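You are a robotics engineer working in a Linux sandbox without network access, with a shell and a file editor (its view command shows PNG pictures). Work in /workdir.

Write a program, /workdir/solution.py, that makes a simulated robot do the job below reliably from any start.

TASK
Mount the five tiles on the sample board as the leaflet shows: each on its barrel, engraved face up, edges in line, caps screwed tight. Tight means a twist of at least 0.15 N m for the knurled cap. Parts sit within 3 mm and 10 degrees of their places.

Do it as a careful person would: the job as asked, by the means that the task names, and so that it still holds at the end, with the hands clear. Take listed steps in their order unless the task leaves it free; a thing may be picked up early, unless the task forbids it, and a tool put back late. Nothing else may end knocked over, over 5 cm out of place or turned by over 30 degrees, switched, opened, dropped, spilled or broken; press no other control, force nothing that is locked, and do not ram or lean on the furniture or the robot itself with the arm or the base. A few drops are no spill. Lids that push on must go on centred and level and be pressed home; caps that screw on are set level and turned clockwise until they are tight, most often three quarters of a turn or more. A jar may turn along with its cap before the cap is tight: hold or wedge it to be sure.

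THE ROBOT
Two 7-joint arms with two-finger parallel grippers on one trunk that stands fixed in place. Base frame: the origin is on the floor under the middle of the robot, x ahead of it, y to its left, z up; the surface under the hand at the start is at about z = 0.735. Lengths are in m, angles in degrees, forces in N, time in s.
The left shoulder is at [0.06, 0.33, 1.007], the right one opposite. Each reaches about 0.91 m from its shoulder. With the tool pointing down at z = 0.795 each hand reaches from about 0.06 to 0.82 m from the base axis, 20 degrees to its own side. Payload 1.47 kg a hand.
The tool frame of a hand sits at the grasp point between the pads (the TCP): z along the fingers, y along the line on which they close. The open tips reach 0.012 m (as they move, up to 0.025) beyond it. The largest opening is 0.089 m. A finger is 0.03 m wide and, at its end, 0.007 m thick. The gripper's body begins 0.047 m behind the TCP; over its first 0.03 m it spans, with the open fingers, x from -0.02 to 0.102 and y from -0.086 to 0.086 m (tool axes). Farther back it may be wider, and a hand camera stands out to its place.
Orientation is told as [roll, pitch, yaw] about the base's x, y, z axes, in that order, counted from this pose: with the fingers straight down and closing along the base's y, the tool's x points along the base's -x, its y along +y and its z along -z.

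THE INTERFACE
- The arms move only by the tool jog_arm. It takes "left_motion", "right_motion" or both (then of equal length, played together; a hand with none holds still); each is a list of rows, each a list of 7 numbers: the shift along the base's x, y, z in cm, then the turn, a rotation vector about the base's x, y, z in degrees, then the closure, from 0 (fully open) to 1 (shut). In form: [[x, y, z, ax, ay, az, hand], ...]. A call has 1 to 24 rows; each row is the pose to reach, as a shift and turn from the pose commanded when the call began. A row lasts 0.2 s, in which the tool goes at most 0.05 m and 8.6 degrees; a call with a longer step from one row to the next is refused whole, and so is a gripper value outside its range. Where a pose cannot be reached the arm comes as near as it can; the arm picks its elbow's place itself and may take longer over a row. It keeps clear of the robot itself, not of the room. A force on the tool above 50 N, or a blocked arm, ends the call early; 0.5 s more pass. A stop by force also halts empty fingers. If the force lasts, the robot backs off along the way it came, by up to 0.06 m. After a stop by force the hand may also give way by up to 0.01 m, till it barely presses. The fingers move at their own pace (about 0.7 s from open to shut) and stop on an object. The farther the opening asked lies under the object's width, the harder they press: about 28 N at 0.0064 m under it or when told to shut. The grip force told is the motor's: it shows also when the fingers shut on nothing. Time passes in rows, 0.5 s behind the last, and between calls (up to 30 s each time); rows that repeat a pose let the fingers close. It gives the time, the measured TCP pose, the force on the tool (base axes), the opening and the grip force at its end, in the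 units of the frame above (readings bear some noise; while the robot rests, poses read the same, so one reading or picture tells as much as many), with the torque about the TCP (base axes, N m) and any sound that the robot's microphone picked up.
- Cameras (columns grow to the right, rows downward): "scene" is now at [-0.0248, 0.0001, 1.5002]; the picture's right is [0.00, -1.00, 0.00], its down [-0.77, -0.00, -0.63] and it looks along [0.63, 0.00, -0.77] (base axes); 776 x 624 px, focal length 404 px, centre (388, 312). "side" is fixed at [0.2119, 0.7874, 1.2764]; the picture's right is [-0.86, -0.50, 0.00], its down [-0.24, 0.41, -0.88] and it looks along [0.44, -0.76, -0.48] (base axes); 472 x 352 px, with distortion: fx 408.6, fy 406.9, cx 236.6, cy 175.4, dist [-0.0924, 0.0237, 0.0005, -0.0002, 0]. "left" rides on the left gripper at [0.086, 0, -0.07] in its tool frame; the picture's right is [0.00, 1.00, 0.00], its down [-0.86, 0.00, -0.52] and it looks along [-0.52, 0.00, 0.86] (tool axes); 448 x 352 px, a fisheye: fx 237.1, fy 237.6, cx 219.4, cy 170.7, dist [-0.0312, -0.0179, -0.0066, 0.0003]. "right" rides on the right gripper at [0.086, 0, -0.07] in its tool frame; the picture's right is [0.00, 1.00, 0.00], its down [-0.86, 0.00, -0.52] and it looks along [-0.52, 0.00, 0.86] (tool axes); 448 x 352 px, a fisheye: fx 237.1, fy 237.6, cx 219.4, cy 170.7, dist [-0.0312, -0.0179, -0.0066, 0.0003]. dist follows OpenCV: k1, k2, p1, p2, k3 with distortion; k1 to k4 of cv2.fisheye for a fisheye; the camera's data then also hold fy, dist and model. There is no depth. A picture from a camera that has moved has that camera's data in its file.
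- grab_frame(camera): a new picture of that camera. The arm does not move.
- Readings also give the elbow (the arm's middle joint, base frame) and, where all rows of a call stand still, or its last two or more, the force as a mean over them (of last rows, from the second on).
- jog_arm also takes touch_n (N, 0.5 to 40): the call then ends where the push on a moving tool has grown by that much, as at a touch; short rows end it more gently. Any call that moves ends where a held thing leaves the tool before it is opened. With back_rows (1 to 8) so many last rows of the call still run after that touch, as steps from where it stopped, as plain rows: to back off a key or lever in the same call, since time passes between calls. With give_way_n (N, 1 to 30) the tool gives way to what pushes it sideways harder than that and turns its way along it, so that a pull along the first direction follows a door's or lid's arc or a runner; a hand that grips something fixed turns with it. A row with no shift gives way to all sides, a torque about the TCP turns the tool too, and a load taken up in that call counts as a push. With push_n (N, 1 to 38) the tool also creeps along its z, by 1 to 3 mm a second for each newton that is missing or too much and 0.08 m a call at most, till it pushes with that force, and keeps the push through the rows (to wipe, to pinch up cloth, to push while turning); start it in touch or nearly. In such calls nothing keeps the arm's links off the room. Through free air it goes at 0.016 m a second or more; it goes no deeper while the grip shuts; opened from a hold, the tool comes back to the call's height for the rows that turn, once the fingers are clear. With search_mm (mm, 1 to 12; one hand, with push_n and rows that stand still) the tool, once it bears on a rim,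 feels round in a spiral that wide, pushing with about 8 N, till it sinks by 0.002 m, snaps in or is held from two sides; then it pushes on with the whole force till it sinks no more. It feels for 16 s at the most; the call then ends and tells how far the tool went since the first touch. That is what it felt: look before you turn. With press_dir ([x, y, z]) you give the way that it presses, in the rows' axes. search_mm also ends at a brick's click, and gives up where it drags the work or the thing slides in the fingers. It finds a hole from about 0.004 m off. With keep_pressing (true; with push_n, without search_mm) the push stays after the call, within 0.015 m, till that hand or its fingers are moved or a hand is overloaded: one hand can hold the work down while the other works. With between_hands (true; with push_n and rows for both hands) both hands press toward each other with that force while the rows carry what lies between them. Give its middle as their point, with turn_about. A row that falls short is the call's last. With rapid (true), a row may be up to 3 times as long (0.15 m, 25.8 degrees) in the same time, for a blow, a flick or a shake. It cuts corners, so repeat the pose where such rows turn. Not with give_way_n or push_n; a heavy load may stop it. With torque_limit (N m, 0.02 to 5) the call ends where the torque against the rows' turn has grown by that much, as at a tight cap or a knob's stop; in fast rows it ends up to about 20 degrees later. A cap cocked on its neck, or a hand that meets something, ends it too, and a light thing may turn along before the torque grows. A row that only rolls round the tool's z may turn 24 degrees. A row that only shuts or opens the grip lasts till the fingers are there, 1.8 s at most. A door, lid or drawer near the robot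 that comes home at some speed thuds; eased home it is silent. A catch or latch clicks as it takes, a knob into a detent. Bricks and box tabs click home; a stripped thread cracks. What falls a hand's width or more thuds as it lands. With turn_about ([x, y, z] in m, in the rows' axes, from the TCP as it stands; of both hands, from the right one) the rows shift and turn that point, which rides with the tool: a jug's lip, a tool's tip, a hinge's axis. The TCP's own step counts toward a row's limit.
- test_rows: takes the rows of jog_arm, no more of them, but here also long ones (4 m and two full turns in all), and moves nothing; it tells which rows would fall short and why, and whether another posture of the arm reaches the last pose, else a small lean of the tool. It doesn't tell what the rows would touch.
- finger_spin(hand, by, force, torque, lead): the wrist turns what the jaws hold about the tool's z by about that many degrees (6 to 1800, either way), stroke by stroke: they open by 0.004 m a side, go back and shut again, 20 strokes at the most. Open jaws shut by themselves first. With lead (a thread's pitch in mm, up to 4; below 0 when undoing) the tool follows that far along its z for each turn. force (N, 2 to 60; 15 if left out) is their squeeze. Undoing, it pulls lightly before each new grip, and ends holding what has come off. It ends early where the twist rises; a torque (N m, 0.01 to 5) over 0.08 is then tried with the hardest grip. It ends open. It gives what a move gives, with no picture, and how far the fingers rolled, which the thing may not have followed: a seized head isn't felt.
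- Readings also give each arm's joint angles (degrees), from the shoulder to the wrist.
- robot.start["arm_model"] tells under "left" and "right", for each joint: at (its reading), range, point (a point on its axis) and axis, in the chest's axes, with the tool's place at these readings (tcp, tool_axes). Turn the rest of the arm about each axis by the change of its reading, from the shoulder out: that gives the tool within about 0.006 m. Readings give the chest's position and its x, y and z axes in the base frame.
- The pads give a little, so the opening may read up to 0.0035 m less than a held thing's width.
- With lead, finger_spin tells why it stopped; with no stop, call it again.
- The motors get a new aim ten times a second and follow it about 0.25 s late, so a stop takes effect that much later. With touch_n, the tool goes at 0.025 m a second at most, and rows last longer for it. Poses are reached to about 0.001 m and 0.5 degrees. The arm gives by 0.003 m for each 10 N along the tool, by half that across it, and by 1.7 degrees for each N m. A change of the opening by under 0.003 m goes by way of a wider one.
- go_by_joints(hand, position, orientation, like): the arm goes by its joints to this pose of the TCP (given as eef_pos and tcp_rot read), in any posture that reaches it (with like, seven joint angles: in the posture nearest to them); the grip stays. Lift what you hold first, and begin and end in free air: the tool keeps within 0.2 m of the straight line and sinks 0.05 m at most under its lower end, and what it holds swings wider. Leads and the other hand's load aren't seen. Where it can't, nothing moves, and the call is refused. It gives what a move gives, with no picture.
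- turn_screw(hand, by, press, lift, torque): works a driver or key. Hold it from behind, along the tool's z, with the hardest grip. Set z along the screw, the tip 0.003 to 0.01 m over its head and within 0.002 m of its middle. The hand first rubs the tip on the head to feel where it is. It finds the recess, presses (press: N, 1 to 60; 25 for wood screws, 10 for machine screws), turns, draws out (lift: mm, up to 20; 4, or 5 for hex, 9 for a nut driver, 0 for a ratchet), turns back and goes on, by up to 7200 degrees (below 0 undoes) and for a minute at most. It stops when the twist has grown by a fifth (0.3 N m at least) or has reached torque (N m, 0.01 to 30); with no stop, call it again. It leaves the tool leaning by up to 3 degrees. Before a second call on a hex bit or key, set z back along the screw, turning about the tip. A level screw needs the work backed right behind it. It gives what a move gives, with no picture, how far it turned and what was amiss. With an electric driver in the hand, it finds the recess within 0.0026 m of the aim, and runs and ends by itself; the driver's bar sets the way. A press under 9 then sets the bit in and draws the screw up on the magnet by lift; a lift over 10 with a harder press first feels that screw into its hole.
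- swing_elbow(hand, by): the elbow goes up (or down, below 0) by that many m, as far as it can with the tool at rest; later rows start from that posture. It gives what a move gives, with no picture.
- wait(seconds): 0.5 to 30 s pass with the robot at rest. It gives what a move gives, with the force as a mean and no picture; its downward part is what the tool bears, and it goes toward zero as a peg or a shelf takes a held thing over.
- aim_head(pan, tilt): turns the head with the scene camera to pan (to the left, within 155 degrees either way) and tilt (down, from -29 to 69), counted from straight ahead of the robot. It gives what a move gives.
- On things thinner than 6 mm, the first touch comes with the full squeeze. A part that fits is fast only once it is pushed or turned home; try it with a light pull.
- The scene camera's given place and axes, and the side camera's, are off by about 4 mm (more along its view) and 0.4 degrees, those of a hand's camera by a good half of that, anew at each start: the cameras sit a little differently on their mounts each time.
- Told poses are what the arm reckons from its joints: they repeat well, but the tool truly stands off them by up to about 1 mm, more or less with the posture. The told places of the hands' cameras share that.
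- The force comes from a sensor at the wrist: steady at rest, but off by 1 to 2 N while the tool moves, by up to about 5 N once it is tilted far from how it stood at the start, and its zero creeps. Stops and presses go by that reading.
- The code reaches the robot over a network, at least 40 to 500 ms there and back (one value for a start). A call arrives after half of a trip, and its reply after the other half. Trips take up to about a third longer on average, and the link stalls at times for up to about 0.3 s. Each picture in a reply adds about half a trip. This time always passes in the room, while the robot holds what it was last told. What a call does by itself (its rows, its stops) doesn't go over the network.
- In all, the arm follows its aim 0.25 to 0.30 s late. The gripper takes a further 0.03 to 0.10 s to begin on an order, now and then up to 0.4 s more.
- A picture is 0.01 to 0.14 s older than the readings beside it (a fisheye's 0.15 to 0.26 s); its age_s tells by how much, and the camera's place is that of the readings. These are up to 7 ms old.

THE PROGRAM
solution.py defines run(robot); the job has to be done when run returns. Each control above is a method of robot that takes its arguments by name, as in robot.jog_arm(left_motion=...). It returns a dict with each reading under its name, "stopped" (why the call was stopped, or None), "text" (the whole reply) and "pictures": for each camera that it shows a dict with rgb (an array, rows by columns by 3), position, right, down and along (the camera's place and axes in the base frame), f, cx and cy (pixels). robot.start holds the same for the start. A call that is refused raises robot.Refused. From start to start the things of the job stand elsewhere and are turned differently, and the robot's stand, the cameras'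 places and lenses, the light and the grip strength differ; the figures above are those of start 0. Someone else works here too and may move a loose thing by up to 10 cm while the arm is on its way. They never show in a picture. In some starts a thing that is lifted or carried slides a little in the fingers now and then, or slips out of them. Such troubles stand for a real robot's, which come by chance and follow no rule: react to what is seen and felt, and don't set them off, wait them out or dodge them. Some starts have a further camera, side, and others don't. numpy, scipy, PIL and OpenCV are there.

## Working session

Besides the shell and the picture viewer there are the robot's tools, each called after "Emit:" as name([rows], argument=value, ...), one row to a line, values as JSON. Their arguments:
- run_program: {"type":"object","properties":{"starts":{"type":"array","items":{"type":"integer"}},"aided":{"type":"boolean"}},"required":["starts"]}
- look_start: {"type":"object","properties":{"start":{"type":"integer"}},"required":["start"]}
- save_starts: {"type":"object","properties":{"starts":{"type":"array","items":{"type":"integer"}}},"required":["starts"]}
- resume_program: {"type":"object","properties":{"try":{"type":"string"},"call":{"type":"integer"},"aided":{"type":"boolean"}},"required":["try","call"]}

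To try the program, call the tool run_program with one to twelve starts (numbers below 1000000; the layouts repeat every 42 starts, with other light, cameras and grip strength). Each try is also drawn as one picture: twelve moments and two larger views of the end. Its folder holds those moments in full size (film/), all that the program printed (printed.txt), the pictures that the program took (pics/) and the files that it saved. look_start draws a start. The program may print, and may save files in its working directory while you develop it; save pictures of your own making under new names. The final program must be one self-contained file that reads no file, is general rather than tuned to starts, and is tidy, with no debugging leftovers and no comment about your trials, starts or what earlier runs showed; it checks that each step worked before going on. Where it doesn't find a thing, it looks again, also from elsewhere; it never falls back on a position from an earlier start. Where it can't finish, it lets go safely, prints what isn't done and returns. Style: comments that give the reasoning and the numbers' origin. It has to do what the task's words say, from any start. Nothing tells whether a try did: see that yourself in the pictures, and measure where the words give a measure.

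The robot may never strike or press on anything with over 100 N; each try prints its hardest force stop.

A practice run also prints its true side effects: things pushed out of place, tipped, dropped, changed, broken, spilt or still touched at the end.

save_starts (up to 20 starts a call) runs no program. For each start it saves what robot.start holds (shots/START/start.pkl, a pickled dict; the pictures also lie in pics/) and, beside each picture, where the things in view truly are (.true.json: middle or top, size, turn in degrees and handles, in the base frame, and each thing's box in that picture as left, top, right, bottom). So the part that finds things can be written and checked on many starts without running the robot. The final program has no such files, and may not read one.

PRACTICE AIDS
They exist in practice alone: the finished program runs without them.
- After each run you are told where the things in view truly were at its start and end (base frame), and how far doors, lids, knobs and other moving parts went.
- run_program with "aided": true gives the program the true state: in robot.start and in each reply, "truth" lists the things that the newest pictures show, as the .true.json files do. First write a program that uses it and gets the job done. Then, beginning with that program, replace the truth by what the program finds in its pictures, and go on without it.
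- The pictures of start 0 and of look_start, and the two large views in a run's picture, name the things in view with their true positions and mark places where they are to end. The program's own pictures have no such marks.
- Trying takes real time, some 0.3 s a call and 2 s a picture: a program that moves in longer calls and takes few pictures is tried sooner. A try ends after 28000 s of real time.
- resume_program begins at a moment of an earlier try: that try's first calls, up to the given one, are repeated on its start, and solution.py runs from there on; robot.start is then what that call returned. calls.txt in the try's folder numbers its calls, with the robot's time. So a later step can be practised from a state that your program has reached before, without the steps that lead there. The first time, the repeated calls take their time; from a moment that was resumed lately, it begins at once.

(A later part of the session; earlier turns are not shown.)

```bash
cd /workdir && cat src/c_see.py src/c_stray.py
```

```text
TILE_SHADES = {"white": (0.35, 0.38, -0.01), "beige": (0.10, 0.85, 0.07), "black": (-0.92, 0.38, -0.03),
               "red": (-0.63, 1.30, -0.52), "teal": (-0.50, -0.42, 0.33), None: (0, 0, 0)}
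RIM = {"short barrel": 0.0119, "tall barrel": 0.0119, "cap": 0.0105}


class Part:
    """`foot` is the height of the underside, `axis` the way that the face which belongs on top looks."""

    def __init__(self, kind, xy, yaw=0.0, foot=TABLE, axis=UP):
        self.kind, self.xy, self.yaw, self.foot, self.axis = kind, np.array(xy, float), yaw, foot, axis
        self.top = foot + HEIGHT[kind]
        self.radius = 0.031 if kind in TILES else 0.012
        self.sure = False

    def distance(self, xy):
        if self.kind in TILES:
            return np.max(abs((xy - self.xy) @ direction(self.yaw + np.array([30, 90, 150])).T), -1) - 0.027
        return norm(xy - self.xy) - self.radius

    def hull(self):
        angles = self.yaw + np.arange(0, 360, 60 if self.kind in TILES else 20)
        return np.vstack([at_height(self.xy + (self.radius + 0.002) * direction(angles), z) for z in (self.foot, self.top)])


def ring(view, xy, radii, z):
    """Shades in 36 directions round a point, each the median over the radii."""
    rgb, usable = view.sample(at_height(xy + np.array(radii)[:, None, None] * direction(np.arange(0, 360, 10)), z))
    return shades(np.median(rgb, 0)), usable.all(0)


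def contrast(view, xy, inner, outer, z, quantile=0.5):
    (inside, a), (outside, b) = ring(view, xy, inner, z), ring(view, xy, outer, z)
    return np.quantile((inside - outside)[a & b], quantile, 0) if np.sum(a & b) >= 12 else np.zeros(3)


def tile_shades(view, xy):
    return contrast(view, xy, np.arange(0.008, 0.025, 0.002), (0.039, 0.041, 0.043), TABLE + 0.008)


def tile_colour(seen):
    return min(TILE_SHADES, key=lambda name: norm((seen - TILE_SHADES[name]) * (0.5, 1, 2)))


def board_distance(xy, board):
    return np.max(abs(turned(xy - board[:2], -board[2])) - BOARD_HALF, -1)


def lettering_in_front(view, board):
    """How much brighter the front margin is than the back one, where the lettering would be."""
    x, y = np.meshgrid(np.linspace(-0.08, 0.08, 80), np.linspace(0.048, 0.060, 7))
    bright = []
    for side in (-1, 1):
        rgb, usable = view.sample(at_height(placed(np.stack([x, side * y], -1), board), BOARD_TOP))
        strip = np.where(usable, shades(rgb)[..., 0], np.nan)[:, usable.all(0)]
        bright.append(np.median(np.ptp(strip, axis=0)) if strip.size else 0)
    return bright[0] - bright[1]


class Survey:
    """The table as the head camera shows it."""

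    def __init__(self, view):
        self.view = view
        self.plan = plan = Plan(view, (0.70, 0.1), (0.46, 0.85), 0.002, TABLE + 0.006)
        tint = cv2.GaussianBlur(shades(plan.rgb)[..., 1:], (0, 0), 1.5)
        middle = plan.usable & (abs(plan.xy - (0.6, 0.1)) < (0.2, 0.45)).all(-1)
        usual = np.median(tint[middle], 0)
        for _ in range(2):
            alike = plan.usable & (norm(tint - usual) < 0.13) & (plan.rgb.min(-1) < 235)
            self.bare = self.largest(ndi.binary_opening(alike, iterations=2))
            weight = self.bare.astype(np.float32)[..., None]
            usual = cv2.blur(tint * weight, (61, 61)) / (cv2.blur(weight, (61, 61))[..., None] + 1e-6)
        self.warmer, self.greener = np.moveaxis(tint - np.where(usual == 0, np.median(tint[middle], 0), usual), -1, 0)
        table = np.zeros(self.bare.shape, np.uint8)
        cv2.fillConvexPoly(table, cv2.convexHull(cv2.findNonZero(self.bare.astype(np.uint8))), 1)
        self.table = table > 0

    @staticmethod
    def largest(mask):
        labels, count = ndi.label(mask)
        return labels == 1 + np.argmax(np.bincount(labels.ravel(), minlength=2)[1:])

    def at(self, image, xy):
        column, row = np.moveaxis((np.asarray(xy) - self.plan.xy[0, 0]) / self.plan.step, -1, 0)
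        return ndi.map_coordinates(image, [np.atleast_1d(row), np.atleast_1d(column)], order=0,
                                   mode="nearest").reshape(np.shape(row))

    def find_board(self):
        plan = Plan(self.view, (0.62, 0.1), (0.42, 0.6), 0.003, BOARD_TOP, blur=1.3)
        score, yaw = plan.match(BOARD_OUTLINE, range(0, 180, 3))
        points, normals = BOARD_OUTLINE
        for i in plan.peaks(score, 0.45, 0.03):
            pose = np.r_[plan.xy[i], yaw[i]]
            inside, outside = (self.at(self.bare, placed(points + d * normals, pose)).mean() for d in (-0.02, 0.025))
            if inside < 0.1 and outside > 0.6:
                pose = Fit([self.view], BOARD_OUTLINE, pose, BOARD_TOP, (0.008, 0.004), (0.01, 0.01, 3), True).pose
                return pose + (0, 0, 180 * (lettering_in_front(self.view, pose) < 0))
        return None

    def map_room(self, board):
        """Finds the leaflet's foot and the distance of every spot to the big things and the table's edge."""
        off_board = board_distance(self.plan.xy, board) > 0.03
        covered = ndi.binary_fill_holes(self.table & ~self.bare & off_board).astype(np.uint8)
        big = cv2.morphologyEx(covered, cv2.MORPH_OPEN, cv2.getStructuringElement(cv2.MORPH_ELLIPSE, (45, 45)))
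        big = cv2.dilate(big, np.ones((15, 15), np.uint8)) & covered
        self.to_clutter = cv2.distanceTransform(1 - big, cv2.DIST_L2, 5) * self.plan.step
        self.to_edge = (ndi.distance_transform_edt(self.table) - ndi.distance_transform_edt(~self.table)) * self.plan.step
        paper = ndi.binary_opening((big > 0) & (self.greener < 0.08), iterations=5)
        if not paper.any():
            raise Setback("the leaflet is not to be seen")
        hull = cv2.convexHull(cv2.findNonZero(self.largest(paper).astype(np.uint8)))
        corners = cv2.approxPolyDP(hull, 6, True)[:, 0] * self.plan.step + self.plan.xy[0, 0]
        sides = zip(corners, np.roll(corners, 1, 0))
        a, b = max(sides, key=lambda s: abs(s[1][1] - s[0][1]) * ((s[0][0] + s[1][0]) / 2 < corners[:, 0].mean()))
        self.leaflet = np.r_[(a + b) / 2, wrap(np.degrees(np.arctan2(*(b - a)[::-1])) - 90, 180)]
        self.leaflet_half = max(norm(b - a) / 2, 0.21)

    def open_table(self, xy, board, margin):
        return ((self.at(self.to_clutter, xy) > margin) & (self.at(self.to_edge, xy) > -0.025)
                & (board_distance(xy, board) > margin))

    def find_parts(self, board):
        plan, parts = self.plan, []
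        score, yaw = plan.match(TILE_OUTLINE, range(0, 60, 10))
        for i in plan.peaks(score, 0.5, 0.02):
            colour = self.open_table(plan.xy[i], board, 0.015) and tile_colour(tile_shades(self.view, plan.xy[i]))
            if colour and all(p.kind != colour and norm(p.xy - plan.xy[i]) > 0.045 for p in parts):
                parts.append(Part(colour, plan.xy[i], yaw[i]))
        spots = self.warmer - ndi.grey_opening(self.warmer, size=21)
        for i in plan.peaks(cv2.GaussianBlur(spots, (0, 0), 2), 0.08, 0.012):
            xy = plan.xy[i] + (self.view.place[:2] - plan.xy[i]) * 0.012 / (self.view.place[2] - TABLE)
            alone = max(self.at(self.bare, plan.xy[i] + circle_outline(r)[0]).mean() for r in (0.02, 0.026)) > 0.5
            if alone and self.to_edge[i] > 0.015 and self.open_table(plan.xy[i], board, 0.006) and all(
                    norm(p.xy - plan.xy[i]) > p.radius + 0.004 and norm(p.xy - xy) > 0.02 for p in parts):
                parts.append(Part(None, xy))
        return parts


def engraving(view, pose, z):
    """How strongly a tile's face varies across the hexagons round its middle, and along them."""
    rings = np.arange(0.35, 0.9, 0.02)[:, None, None] * TILE_OUTLINE[0]
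    bright = shades(view.sample(at_height(placed(rings, pose), z))[0])[..., 0]
    fine = bright - cv2.GaussianBlur(bright, (0, 0), 1.5, sigmaY=4)
    lines = np.median(fine, 1, keepdims=True)
    return lines.std(), np.median([sector.std() for sector in np.array_split(fine - lines, 6, 1)])


def identify_tile(views, xy, yaw):
    z, seen = TABLE + 0.008, tile_shades(views[-1], xy)
    colour = tile_colour(seen) or (seen[1] > 0.1 and "white")
    if not colour:
        return None
    fit = Fit(views, TILE_OUTLINE, [*xy, yaw], z, (0.003, 0.002, 0.0012), (0.005, 0.005, 5, 0.0003, 0.001))
    lines, marks = engraving(views[-1], fit.pose, z + fit.raised)
    pale = colour in ("white", "beige")
    engraved = marks > 0.075 or (pale and lines > 0.007)
    dbg('  tile', colour, fit.pose, 'agree', fit.agree, fit.seen, 'raised', fit.raised * 1e3, 'lines', lines, 'marks', marks)  #DBG
    if fit.agree < (0.6 if engraved else 0.8):
        return None
    if engraved and pale:
        colour = "beige" if np.sum([marks > 0.06, seen[1] > 0.55, seen[2] > 0.03]) >= 2 else "white"
    return Part(colour, fit.pose[:2], fit.pose[2], axis=UP if engraved else -UP)


def identify_round(views, xy):
    """`xy` is where the last view puts the part's top if that is 14 mm high; the other views tell the true height."""
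    eye, standing, lying = views[-1].place, {}, 0
    shifts = np.mgrid[-3:3.1:0.75, -3:3.1:0.75, -1.5:1.6:1.5, :1, :1, :1].reshape(6, -1).T * 0.001
    attitudes = np.mgrid[-6:6.1:1.5, -6:6.1:1.5, :1, :180:15, 90:91, :1].reshape(6, -1).T * (0.001, 0.001, 0, 1, 1, 0)
    for kind in RIM:
        prism, z = Prism(kind), TABLE + HEIGHT[kind]
        top = eye[:2] + (xy - eye[:2]) * (eye[2] - z) / (eye[2] - TABLE - 0.014)
        poses = np.r_[top, z - prism.half, 0, 0, 0] + shifts
        scores = prism.score(views, poses)
        standing[kind] = scores.max(), poses[scores.argmax(), :2]
        lying = max(lying, prism.score(views, np.r_[xy, TABLE + WIDTH[kind] / 2, 0, 0, 0] + attitudes).max())
    kind = max(standing, key=lambda k: standing[k][0])
    score, xy = standing[kind]
    fit = Fit(views, circle_outline(RIM[kind]), [*xy, 0], TABLE + HEIGHT[kind], (0.0015, 0.001), (0.005, 0.005, 0, 0.001, 0.001))
    xy, z = fit.pose[:2], fit.z + fit.raised
    spokes = np.arange(0.0005, 0.0056, 0.0005)[:, None, None] * direction(np.arange(0, 360, 15))
    rough = max((np.ptp(shades(rgb)[..., 0].mean(1)) for rgb, usable in
                 (view.sample(at_height(xy + spokes, z)) for view in views) if usable.all()), default=None)
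    dbg('  round', xy, kind, np.array([s[0] for s in standing.values()]), 'lying', lying, 'r', (RIM[kind] + fit.grown) * 1e3, 'raised', fit.raised * 1e3, 'rough', rough)  #DBG
    if score < max(lying + 0.04, 0.35) or rough is None:
        return None
    plain = score > max(lying + 0.1, 0.5)
    if kind != "tall barrel" and rough < (0.6 if plain else 0.15):
        return Part("cap", xy)
    if not plain:
        return None
    if kind == "tall barrel":
        return Part(kind, xy)
    return Part("short barrel", xy) if RIM[kind] + fit.grown > 0.0113 else Part("cap", xy, axis=-UP)


def parts_in_views(views, centre, half):
    """The parts that stand on the table round a point; they are sought in the last view and tested in all."""
    view, parts = views[-1], []

    def candidates(plan, score, apart):
        for i in plan.peaks(score, 0.55, apart):
            if abs(plan.xy[i] - centre).max() <= half and all(p.distance(plan.xy[i]) > 0.006 for p in parts if p):
                yield i

    plan = Plan(view, centre, half + 0.035, 0.001, TABLE + 0.008)
    score, yaw = plan.match(TILE_OUTLINE, range(0, 60, 5))
    for i in candidates(plan, score, 0.03):
        parts.append(identify_tile(views, plan.xy[i], yaw[i]))
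    z = TABLE + 0.014
    plan = Plan(view, centre, half + 0.035, 0.001, z)
    score = np.max([plan.match(circle_outline(r))[0] for r in (0.0105, 0.0119, 0.013)], 0)
    for i in candidates(plan, score, 0.006):
        if contrast(view, plan.xy[i], (0.006, 0.007, 0.008, 0.009), (0.016, 0.018, 0.020), z, 0.75)[1] > 0.1:
            parts.append(identify_round(views, plan.xy[i]))
    return [p for p in parts if p]


RANDOM = np.random.default_rng(0)


def find_stray(views, kind, centre, allowed, bears, lenient):
    """A dropped part in whatever attitude it came to rest, or None; `allowed` tells which poses count."""
    prism, random, count = Prism(kind), RANDOM, 30000
    floors = (TABLE, TABLE, BOARD_TOP, BOARD_TOP, BOARD_TOP + 0.022, BOARD_TOP + 0.036)
    tilts = (0, 0, 12, 22, 40, 65, 90) if kind in TILES else (0, 40, 90, 90)
    poses = np.c_[centre + random.uniform(-0.09, 0.09, (count, 2)), random.choice(floors, count),
                  random.uniform(0, 360, count), random.choice(tilts, count), random.uniform(0, 60, count)]
    poses[:, 2] += prism.depth(poses)
    for spread in (4, 3, 3, 2, 2, 1.5, 1.5, 1, 1, 0.7, 0.5, 0.4):
        underside = poses[:, 2] - prism.depth(poses)
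        borne = np.where(poses[:, 4] % 90 == 0, bears(poses[:, :2], underside), underside > TABLE - 0.003)
        poses = poses[borne & allowed(poses[:, :3])]
        if not len(poses):
            return None
        propped = poses[:, 4] % 90 != 0
        on_edge = (poses[:, 4] > 45) & (kind in TILES)
        scores = prism.score(views, poses, 2.0 if spread >= 2 else 1.0) - 0.06 * propped - 0.12 * on_edge
        order = np.argsort(-scores)
        # The best pose of each cell breeds, so that one lucky guess does not crowd out the others.
        cells = np.round(poses[order][:, [0, 1, 2, 4]] / (0.004, 0.004, 0.004, 30))
        best = order[np.sort(np.unique(cells, axis=0, return_index=True)[1])]
        score, pose = scores[best[0]], poses[best[0]]
        parents = best[(random.random(2000) ** 2 * min(len(best), 50 * spread)).astype(int)]
        noise = random.normal(size=(2000, 6)) * spread * random.random((2000, 1)) * (0.001, 0.001, 0.001, 8, 3, 2)
        noise[:, 4] *= propped[parents]
        noise[:, 5] -= noise[:, 3]
        poses = np.r_[poses[best[:100]], poses[parents] + noise]
    dbg('  stray', kind, 'score', score, pose[:3], pose[3:])  #DBG
    if score < (0.38 if lenient else 0.42 if kind == "cap" else 0.46):
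        return None
    axes = prism.axes(pose)
    foot = pose[2] - min(prism.depth(pose), 0.009) - 0.001
    return Part(kind, pose[:2], azimuth(axes[:, 0 if kind in TILES else 2]), max(foot, TABLE), axes[:, 2])
```

```bash
cd /workdir && cat src/d_arm.py src/e_bench.py src/f_screw.py
```

```text
SHOULDER = {"left": np.array([0.06, 0.33, 1.007]), "right": np.array([0.06, -0.33, 1.007])}
WIDEST = 0.0887
TRAVEL = 0.836
AIM = 0.865
LEANS = range(0, 46, 3)
TIPPING = {False: (-12, 62), True: (-22, 80)}


class Setback(Exception):
    """A step went wrong in a way that calls for looking again and another attempt."""


class NoRoom(Setback):
    """No spot on the table suits a part and the hand that holds it."""


class Slip(Setback):
    """A part has left the fingers somewhere between two points."""

    def __init__(self, kind, start, end):
        super().__init__(f"the {kind} has slipped out of the fingers")
        self.kind, self.path = kind, np.linspace(start[:2], end[:2], 3)


def tool_axes(heading, lean):
    """Heading is the way the camera side points; a lean lifts that side and points the fingers outward."""
    return Rotation.from_euler("yz", [-lean, heading], degrees=True).as_matrix() @ np.diag([1.0, -1.0, -1.0])


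def tip_length(width):
    """How far the fingertips reach beyond the TCP: the fingers swing on 55 mm links."""
    return np.sqrt(0.055 ** 2 - (width / 2 - 0.0089) ** 2) - 0.030


def grip_offset(kind, heading, lean):
    """From the middle of a part's underside to the TCP that holds it."""
    along = -0.008 * min(max(lean / 15, -lean / 10), 1) if lean >= 0 or kind not in TILES else 0.006
    sine = np.sin(np.radians(lean))
    height = 0.002 + 0.015 * abs(sine) + along * sine
    return height * UP - tool_axes(heading, lean) @ (along, 0, tip_length(WIDTH[kind]))


def hand_points(width):
    """Corners of the fingers, the gripper's body and the camera, in the tool frame."""
    tip, half = tip_length(width), width / 2
    rows = [(x, half + out, tip - up) for x in (-0.015, 0, 0.015)
            for out, up in ((0, 0), (0.007, 0), (0.012, 0.015), (0.022, 0.04))]
    rows += [(x, half + 0.042, -0.047) for x in (-0.02, 0.02)]
    rows += [(0.105, 0.025, -0.047), (0.115, 0.025, -0.09), (0.05, 0.06, -0.11)]
    rows += [(x, y, z) for x, y in ((-0.06, 0.012), (-0.05, 0.035), (-0.05, 0.05)) for z in np.arange(-0.09, -0.26, -0.02)]
    return np.array([(x, side * y, z) for x, y, z in rows for side in (-1, 1)])


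class Arm:
    def __init__(self, robot, side):
        self.robot, self.side, self.shoulder = robot, side, SHOULDER[side]
        self.reply = robot.start
        self.closure = 0.0
        self.camera_fix = np.zeros(6)
        self.parked = False
        self.held = self.offset = self.gripped = self.grip_lean = None
        self.aim = self.position

    def read(self, name):
        return np.array(self.reply[f"{self.side}_{name}"], float)

    @property
    def position(self):
        return self.read("eef_pos")

    @property
    def axes(self):
        return Rotation.from_euler("xyz", self.read("tcp_rot"), degrees=True).as_matrix() @ tool_axes(180, 0)

    @property
    def heading(self):
        return np.degrees(np.arctan2(self.axes[0, 1], -self.axes[1, 1]))

    @property
    def lean(self):
        return np.degrees(np.arcsin(self.axes[2, 0]))

    @property
    def width(self):
        return float(self.read("gripper_width"))

    def bearing(self, point):
        return azimuth(point[:2] - self.shoulder[:2])

    def reaches(self, position, heading, lean):
        z = tool_axes(heading, lean)[:, 2]
        wrist = position - 0.247 * z - self.shoulder
        along = wrist @ z
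        return np.hypot(norm(wrist - along * z) - 0.076, along) <= 0.640

    def can_grip(self, kind, xy, heading, lean):
        """Whether the arm reaches a part at this spot, from the table up to the travel height."""
        offset = grip_offset(kind, heading, lean)
        return all(self.reaches(np.r_[xy + offset[:2], z], heading, lean) for z in (TABLE + offset[2], TRAVEL + 0.005))

    def least_lean(self, kind, xy, swing=0):
        """The least lean with which the arm reaches a spot, turned by `swing` from its bearing; None if none does."""
        return next((lean for lean in LEANS if self.can_grip(kind, xy, self.bearing(xy) + swing, lean)), None)

    def jog(self, rows, **options):
        """Rows of a shift in m and a turn in degrees; returns why the call was stopped, if it was."""
        start, self.aim = self.position, self.aim + rows[-1][:3]
        rows = [[*(100 * np.array(row[:3], float)).tolist(), *map(float, row[3:]), self.closure] for row in rows]
        self.reply = self.robot.jog_arm(**{f"{self.side}_motion": rows}, **options)
        self.parked = False
        lag = self.position - self.aim
        if self.reply["stopped"] or "out of reach" in self.reply["text"] or {"push_n", "turn_about"} & set(options):
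            self.aim = self.position
        elif norm(self.read("wrist_force")) < 2 and norm(lag) < 0.002:
            self.aim = self.aim + 0.2 * lag
        note(self, 'jog', len(rows), options)  #DBG
        if self.held and self.width < self.gripped - 0.005:
            part, self.held = self.held, None
            raise Slip(part.kind, start, self.position)
        return self.reply["stopped"]

    def way(self, position, heading=None, lean=None, step=0.045):
        """The positions and axes, one per row, on the straight way to a pose."""
        heading0, lean0 = self.heading, self.lean
        heading, lean = heading0 if heading is None else heading, lean0 if lean is None else lean
        bearing0, bearing = self.bearing(self.aim), self.bearing(position)
        turn = wrap(heading - bearing) - wrap(heading0 - bearing0) + bearing - bearing0
        count = int(max(norm(position - self.aim) / step, np.hypot(turn, lean - lean0) / 7.8)) + 1
        return [(self.aim + t * (position - self.aim), tool_axes(heading0 + t * turn, lean0 + t * (lean - lean0)))
                for t in np.arange(1, count + 1) / count]

    def glide(self, position, heading=None, lean=None, step=0.045, rest=0, **options):
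        poses = self.way(position, heading, lean, step)
        poses += poses[-1:] * rest
        for first in range(0, len(poses), 22):
            rows = [[*(place - self.aim), *Rotation.from_matrix(axes @ self.axes.T).as_rotvec(degrees=True)]
                    for place, axes in poses[first:first + 22]]
            if self.jog(rows, **options):
                break
        return self.reply["stopped"]

    def go(self, position, heading=None, lean=None, rest=0):
        """A move through free air, which has to arrive."""
        for _ in range(3):
            stopped = self.glide(position, heading, lean, rest=rest)
            if not stopped and norm(self.position - position) > 0.0025:
                stopped = self.jog([np.zeros(6)] * 3)
            if stopped:
                raise Setback(f"the {self.side} arm was stopped: {stopped}")
            if norm(self.position - position) <= 0.0025:
                return
            self.aim = self.position
        raise Setback(f"the {self.side} arm fell short")

    def rise(self, z=TRAVEL):
        if self.position[2] < z - 0.003:
            self.go(np.r_[self.aim[:2], z])

    def touch_down(self, position, force, step=0.005):
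        """A slow move that ends at a touch; returns whether there was one."""
        return bool(self.glide(position, step=step, touch_n=force))

    def set_opening(self, width):
        self.closure = float(np.clip(1 - width / WIDEST, 0, 1))

    def grip(self, width):
        self.set_opening(width)
        self.jog([np.zeros(6)])

    def take(self, part, width):
        """Shuts the fingers on a part that is this wide between them."""
        self.grip(0)
        if not width - 0.004 < self.width < width + 0.003:
            raise Setback(f"the fingers did not close on the {part.kind}")
        self.held, self.gripped, self.grip_lean = part, self.width, round(self.lean)
        self.offset = (at_height(part.xy, part.foot) - self.position) @ self.axes * (1, 0, 1)

    def let_go(self):
        self.held = None
        self.grip(min(self.width + 0.012, WIDEST))

    def park(self):
        if self.parked:
            return
        sign = np.sign(self.shoulder[1])
        if self.position[2] < TRAVEL - 0.003:
            self.glide(np.r_[self.aim[:2], TRAVEL])
        if self.lean > LEANS.stop:
            self.glide(self.aim, lean=0)
        for height in (0.93, 0.98, 1.03, 1.08):
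            back = np.clip(norm(self.aim[:2] - self.shoulder[:2]) - 0.45, 0, 0.08)
            self.glide(np.r_[self.aim[:2] - back * direction(self.bearing(self.aim)), max(self.aim[2], height)])
            if self.position[2] > 0.9:
                try:
                    self.reply = self.robot.go_by_joints(hand=self.side, position=[0.25, 0.52 * sign, 1.0],
                                                         orientation=[0, 0, -90 * sign], like=[-45, -35, 0, 140, 0, 75, 45])
                except self.robot.Refused:
                    dbg('PARK REFUSED', self.position, self.read('joint angles'))  #DBG
                    continue
                note(self, 'park')  #DBG
                self.aim, self.parked = self.position, not self.reply["stopped"]
                if self.parked:
                    return
        raise Setback(f"the {self.side} arm finds no way to its resting place")

    def view(self):
        """A picture from the hand's camera, without the fingers and what they hold."""
        view = View(self.robot.grab_frame(camera=self.side)["pictures"][self.side], self.camera_fix)
        half, tip = self.width / 2, tip_length(self.width)
        for side in (-1, 1):
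            corners = [(x, side * (half + out), z) for x in (-0.017, 0.017)
                       for out, z in ((0, tip + 0.002), (0.013, tip + 0.002), (0, -0.05), (0.04, -0.05))]
            view.hide(self.position + np.array(corners) @ self.axes.T)
        if self.held:
            *xy, foot = self.position + self.axes @ self.offset
            view.hide(Part(self.held.kind, xy, self.heading, foot).hull())
        return view


FRONT, BACK = TILES[:3], TILES[3:]


def seat_height(kind, stud):
    """The height of a part's underside once it is mounted."""
    barrel = HEIGHT["short barrel" if stud in FRONT else "tall barrel"]
    return BOARD_TOP + (barrel + 0.008 if kind == "cap" else barrel if kind in TILES else 0)


def tip_height(stud):
    return seat_height("cap", stud) + 0.007


class Bench:
    """What is known of the table and the things on it, and where a hand has room among them."""

    def __init__(self):
        self.board = self.survey = None
        self.loose = []      # parts that stand on the table
        self.unclear = []    # places where a part should have stood and none was recognised
        self.mounted = []    # pairs of kind and stud

    def stud(self, name):
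        return placed(STUDS[name], self.board)

    def seated(self, kind, stud):
        return Part(kind, self.stud(stud), self.board[2], seat_height(kind, stud))

    def on_studs(self):
        return [self.seated(*step) for step in self.mounted]

    def enter(self, parts, reach=0.02):
        """Lists newly seen parts; they replace what was listed at their places, unless that is the surer."""
        for new in parts:
            old = [p for p in self.loose if norm(p.xy - new.xy) < reach]
            if new.sure or all(p.kind is None for p in old):
                self.loose = [p for p in self.loose if p not in old] + [new]
            if new.sure:
                self.unclear = [p for p in self.unclear if norm(p.xy - new.xy) > reach]

    def parts_in(self, views, centre, half):
        return [p for p in parts_in_views(views, centre, half)
                if self.survey.open_table(p.xy, self.board, 0.005) and board_distance(p.xy, self.board) > p.radius]

    def leaflet_gap(self, points):
        behind, beside = np.moveaxis(turned(points[..., :2] - self.survey.leaflet[:2], -self.survey.leaflet[2]), -1, 0)
        return np.maximum(0.4 * (points[..., 2] - TABLE) - behind, abs(beside) - self.survey.leaflet_half - 0.01)

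    def gaps(self, points, parts):
        """For each point, its distance from the leaflet, the other big things, the board and the given parts."""
        xy, z = points[:, :2], points[:, 2]
        solids = [(self.survey.at(self.survey.to_clutter, xy), TABLE + 0.03), (board_distance(xy, self.board), BOARD_TOP)]
        solids += [(part.distance(xy), part.top) for part in parts]
        return np.min([self.leaflet_gap(points), *(np.maximum(gap, z - top) for gap, top in solids if top > z.min())], 0)

    def bears(self, xy, z):
        """For each point, whether the table, the board or a mounted part has its top face there."""
        off_board = board_distance(xy, self.board)
        faces = [(-off_board, TABLE), (off_board, BOARD_TOP)] + [(p.distance(xy), p.top) for p in self.on_studs()]
        return np.any([(outside < 0.005) & (abs(z - top) < 0.003) for outside, top in faces], 0)

    def stud_gaps(self, points):
        return np.min([np.maximum(norm(points[:, :2] - self.stud(name)) - 0.008, points[:, 2] - tip_height(name))
                       for name in STUDS], 0)

    def room(self, points, part=None):
        """For each point, its distance from all that is known to be there, one part left aside."""
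        others = [p for p in self.loose + self.unclear + self.on_studs() if part is None or norm(p.xy - part.xy) > 0.008]
        return np.minimum(self.gaps(points, others), self.stud_gaps(points))

    def clearance(self, tcp, heading, lean, width, part=None):
        """The least gap round a hand that is opened for this width."""
        return self.room(tcp + hand_points(width + 0.012) @ tool_axes(heading, lean).T, part).min()

    def wrist_is_clear(self, tcp, heading, lean):
        """Whether the wrist, which hangs low behind a hand that lies nearly level, stays off the table."""
        ball = np.vstack([at_height(np.sin(t) * direction(np.arange(0, 360, 30)), -np.cos(t)) for t in (0, 0.5, 1)])
        points = tcp + tool_axes(heading, lean) @ (-0.076, 0, -0.247) + 0.06 * ball
        off_table = self.survey.at(self.survey.to_edge, points[:, :2]) < -0.02
        return np.all(off_table | (points[:, 2] > TABLE)) and self.room(points).min() > 0

    def way_out(self, part):
        """The shift of 5 cm that leads a part through the most room and does not end at the table's edge."""
        def merit(way):
            path = at_height(part.xy + np.linspace(way / 5, way, 5), part.foot + 0.003)
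            return self.room(path, part).clip(max=0.04).sum() - (self.survey.at(self.survey.to_edge, part.xy + way) < 0.04)

        return max(0.05 * direction(np.arange(0, 360, 15)), key=merit)

    def best_grip(self, arm, part, leans):
        """The gap, heading and lean of the roomiest grip on a standing part; all None if it is out of reach."""
        bearing = arm.bearing(part.xy)
        swings = wrap(part.yaw + np.arange(0, 360, 60) - bearing) if part.kind in TILES else np.arange(-130, 131, 10)
        options = []
        for swing in swings[abs(swings) <= 135]:
            heading = bearing + swing
            usable = [lean for lean in leans if arm.can_grip(part.kind, part.xy, heading, lean)]
            for lean in usable[:9:4]:
                tcp = at_height(part.xy, TABLE) + grip_offset(part.kind, heading, lean)
                gap = self.clearance(tcp, heading, lean, WIDTH[part.kind], part)
                options.append((min(gap, 0.010) - 2e-5 * abs(swing) - 2e-4 * lean, gap, heading, lean))
        return max(options, default=(None,) * 4)[1:]

    def awkward_grips(self, arms, part):
        """Grips on a part in any attitude, as gap, arm, TCP, heading, lean and width, the best first."""
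        tile = part.kind in TILES
        lying = not tile and abs(part.axis[2]) < 0.85
        options = []
        for arm in arms:
            for turn in range(0, 360, 60 if tile else 90 if lying else 20):
                heading = part.yaw + turn
                swing = abs(wrap(heading - arm.bearing(part.xy)))
                width = HEIGHT[part.kind] if lying and turn % 180 else WIDTH[part.kind]
                askew = abs(part.axis[:2] @ direction(heading + 90)) if width == WIDTH[part.kind] else abs(part.axis[2])
                leans = [lean for lean in LEANS if arm.can_grip(part.kind, part.xy, heading, lean)][:1]
                tipping = TIPPING[tile][0]
                if (turn == 0 if lying else part.axis[2] < 0) and arm.can_grip(part.kind, part.xy, heading, tipping):
                    leans.append(tipping)
                for lean in leans if swing <= 130 else ():
                    shifted = []
                    for shift in (0,) if lean else (0, -0.01, 0.01):
                        tcp = at_height(part.xy + shift * direction(heading), part.foot) + grip_offset(part.kind, heading, lean)
                        gap = self.clearance(tcp, heading, lean, width, part)
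                        merit = (min(gap, 0.005) + 0.004 * (lean < 0 < gap) - 2e-4 * max(lean, 0) - 0.015 * askew
                                 - 0.2 * abs(shift) - 1e-5 * swing - 0.001 * arm.parked)
                        shifted.append((merit, gap, arm, tcp, heading, lean, width))
                    options.append(max(shifted, key=lambda option: option[0]))
        return [option[1:] for option in sorted(options, key=lambda option: -option[0])]

    def free_spot(self, part, goal, suits):
        """A bare spot on the table, not far off the way from the part's place to the goal, that passes a test."""
        spots = np.mgrid[0.3:0.8:0.015, -0.4:0.6:0.015].reshape(2, -1).T
        room = np.min([board_distance(spots, self.board), self.survey.at(self.survey.to_clutter, spots) - 0.06,
                       self.survey.at(self.survey.to_edge, spots) - 0.01]
                      + [norm(spots - p.xy) - p.radius for p in self.loose + self.unclear], 0) - part.radius
        merit = np.minimum(room, 0.05) - 0.03 * (norm(spots - part.xy) + norm(spots - goal))
        for i in np.argsort(-merit):
            if room[i] > 0.012 and suits(spots[i]):
                return spots[i]
        raise NoRoom("there is no free spot on the table")

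    def hand_fits(self, arm, kind, stud, heading, lean):
        tcp = at_height(self.stud(stud), seat_height(kind, stud)) + grip_offset(kind, heading, lean)
        points = tcp + hand_points(WIDTH[kind] + 0.012) @ tool_axes(heading, lean).T
        return arm.can_grip(kind, self.stud(stud), heading, lean) and self.leaflet_gap(points).min() > 0.01

    def mounting_swings(self, arm, kind, stud, lean):
        bearing = arm.bearing(self.stud(stud))
        swings = wrap(self.board[2] + np.arange(0, 360, 60 if kind in TILES else 10) - bearing)
        return [s for s in swings if all(abs(s - turn) <= 125 and self.hand_fits(arm, kind, stud, bearing + s - turn, lean)
                                         for turn in ((0, 30, 60) if kind == "cap" else (0,)))]

    def mounting_arms(self, arms, kind, stud):
        """The arms that serve a stud with the least lean, and that lean."""
        xy = self.stud(stud)
        for lean in LEANS:
            able = [arm for arm in arms if arm.can_grip(kind, xy, arm.bearing(xy) + (60 if kind == "cap" else 32), lean)
                    and self.mounting_swings(arm, kind, stud, lean)]
            if able:
                return able, lean
        raise Setback("no hand gets at the stud")

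    def mounting_turn(self, arm, kind, stud, lean):
        """The heading over a stud, counted from the board's long axis."""
        turn = arm.bearing(self.stud(stud)) - self.board[2]
        swings = self.mounting_swings(arm, kind, stud, lean)
        if not swings:
            raise Setback("the hand does not fit over the stud")
        return turn + min(swings, key=lambda s: abs(direction(turn + s)[0]) + 0.002 * abs(s - 30 * (kind == "cap")))


TIGHT = 0.15
PITCH = 0.001
RUN_DOWN = 1450


class Screwing:
    """Turns one cap on its stud, stroke by stroke; `turned` counts the degrees clockwise since it was set on."""

    def __init__(self, bench, stud):
        self.bench, self.stud = bench, stud
        self.turned, self.tight = 0.0, False
        self.arm = self.lean = self.axis = self.low = self.high = None

    def begin(self, arm, lean):
        """Finds the range of swings that the hand has; it either holds the cap or hovers over it."""
        self.arm, self.lean = arm, lean
        self.axis = (arm.position + arm.axes @ arm.offset)[:2] if arm.held else self.bench.stud(self.stud)
        arm.held = None
        bearing = arm.bearing(self.axis)
        self.low = self.high = self.swing
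        while self.low > -136 and self.bench.hand_fits(arm, "cap", self.stud, bearing + self.low - 5, lean):
            self.low -= 5
        while self.high < 136 and self.bench.hand_fits(arm, "cap", self.stud, bearing + self.high + 5, lean):
            self.high += 5

    @property
    def swing(self):
        return wrap(self.arm.heading - self.arm.bearing(self.axis))

    def roll(self, swing, pitch=0.0, **options):
        """Turns the hand about the stud, to a swing; returns whether it was stopped."""
        while abs(swing - self.swing) > 2:
            step = 8 if self.lean else 23
            angle = np.clip(swing - self.swing, -24 * step, 24 * step)
            count = int(np.ceil(abs(angle) / step))
            if self.lean:
                options["turn_about"] = [*(self.axis - self.arm.position[:2]).tolist(), 0.0]
            if self.arm.jog([[0, 0, a / 360 * pitch, 0, 0, a] for a in np.linspace(0, angle, count + 1)[1:]], **options):
                return True
            if count < 24:
                break
        return False

    def grip_place(self):
        rise = max((RUN_DOWN - self.turned) / 360 * PITCH, 0.0015)
        return at_height(self.axis, seat_height("cap", self.stud) + rise) + grip_offset("cap", self.arm.heading, self.lean)

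    def regrip(self, swing):
        """Takes hold anew at a swing; returns the moment that the sensor tells with the fingers open."""
        arm = self.arm
        if arm.closure == 1:
            arm.let_go()
        arm.go(self.grip_place() + 0.009 * UP, lean=self.lean)
        if self.roll(swing):
            raise Setback("the hand was stopped while turning back")
        arm.go(self.grip_place(), lean=self.lean)
        zero = arm.read("moment")[2]
        arm.grip(0)
        if abs(arm.width - WIDTH["cap"]) > 0.003:
            self.bench.mounted.remove(("cap", self.stud))
            raise Slip("cap", self.axis, self.axis)
        return zero

    def turn(self, angle, pitch=PITCH, **options):
        """Turns the cap by an angle, clockwise above 0; returns whether a stop ended that."""
        start, end = (self.high, self.low) if angle > 0 else (self.low, self.high)
        goal = self.turned + angle
        while abs(goal - self.turned) > 15:
            if self.arm.closure < 1 or abs(self.swing - end) < 30:
                self.regrip(start)
            before = self.swing
            stopped = self.roll(np.clip(before - (goal - self.turned), self.low, self.high), pitch, **options)
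            self.turned += before - self.swing
            dbg('turn', self.stud, round(self.turned), self.arm.read('wrist_force'), self.low, self.high, stopped)  #DBG
            if stopped:
                return True
            if abs(before - self.swing) < 5:
                raise Setback("the hand does not turn")
        return False

    def twist(self):
        """The greatest clockwise twist that the cap bears before the pads slip over its corners."""
        zero, most = self.regrip(self.high), 0.0
        for _ in range(12):
            self.roll(self.swing - 3)
            (dx, dy), (fx, fy, _) = self.arm.position[:2] - self.axis, self.arm.read("wrist_force")
            most = max(most, self.arm.read("moment")[2] - zero + dx * fy - dy * fx)
            if most >= TIGHT + 0.05:
                break
        dbg('TWIST', self.stud, round(self.turned), most)  #DBG
        return most

    def tighten(self):
        while self.turn(RUN_DOWN + 540 - self.turned, torque_limit=0.1) and self.turned < RUN_DOWN - 250:
            if self.twist() > 0.1:
                self.take_off()
                raise Setback("the cap has jammed on its way down")
            self.turned += 36
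        dbg('DOWN', self.stud, round(self.turned))  #DBG
        twists = []
        while len(twists) < 2 and max(twists, default=0) < TIGHT + 0.05:
            self.turn(700, pitch=0)
            self.turned = RUN_DOWN
            twists.append(self.twist())
        if max(twists) < 0.05:
            self.take_off()
            raise Setback("the cap does not take its thread")
        if max(twists) < TIGHT:
            raise Setback("the cap does not get tight")
        self.tight = True

    def loosen(self):
        self.tight = False
        self.turn(-200)

    def take_off(self):
        """Unscrews the cap and ends holding it."""
        arm = self.arm
        self.tight = False
        for _ in range(4):
            self.turn(-self.turned - 540)
            self.turned = 0.0
            if not arm.touch_down(arm.position + 0.008 * UP, 3, step=0.002):
                break
        else:
            raise Setback("the cap does not come off")
        self.bench.mounted.remove(("cap", self.stud))
        arm.take(Part("cap", self.axis, foot=tip_height(self.stud) + 0.005), WIDTH["cap"])
```

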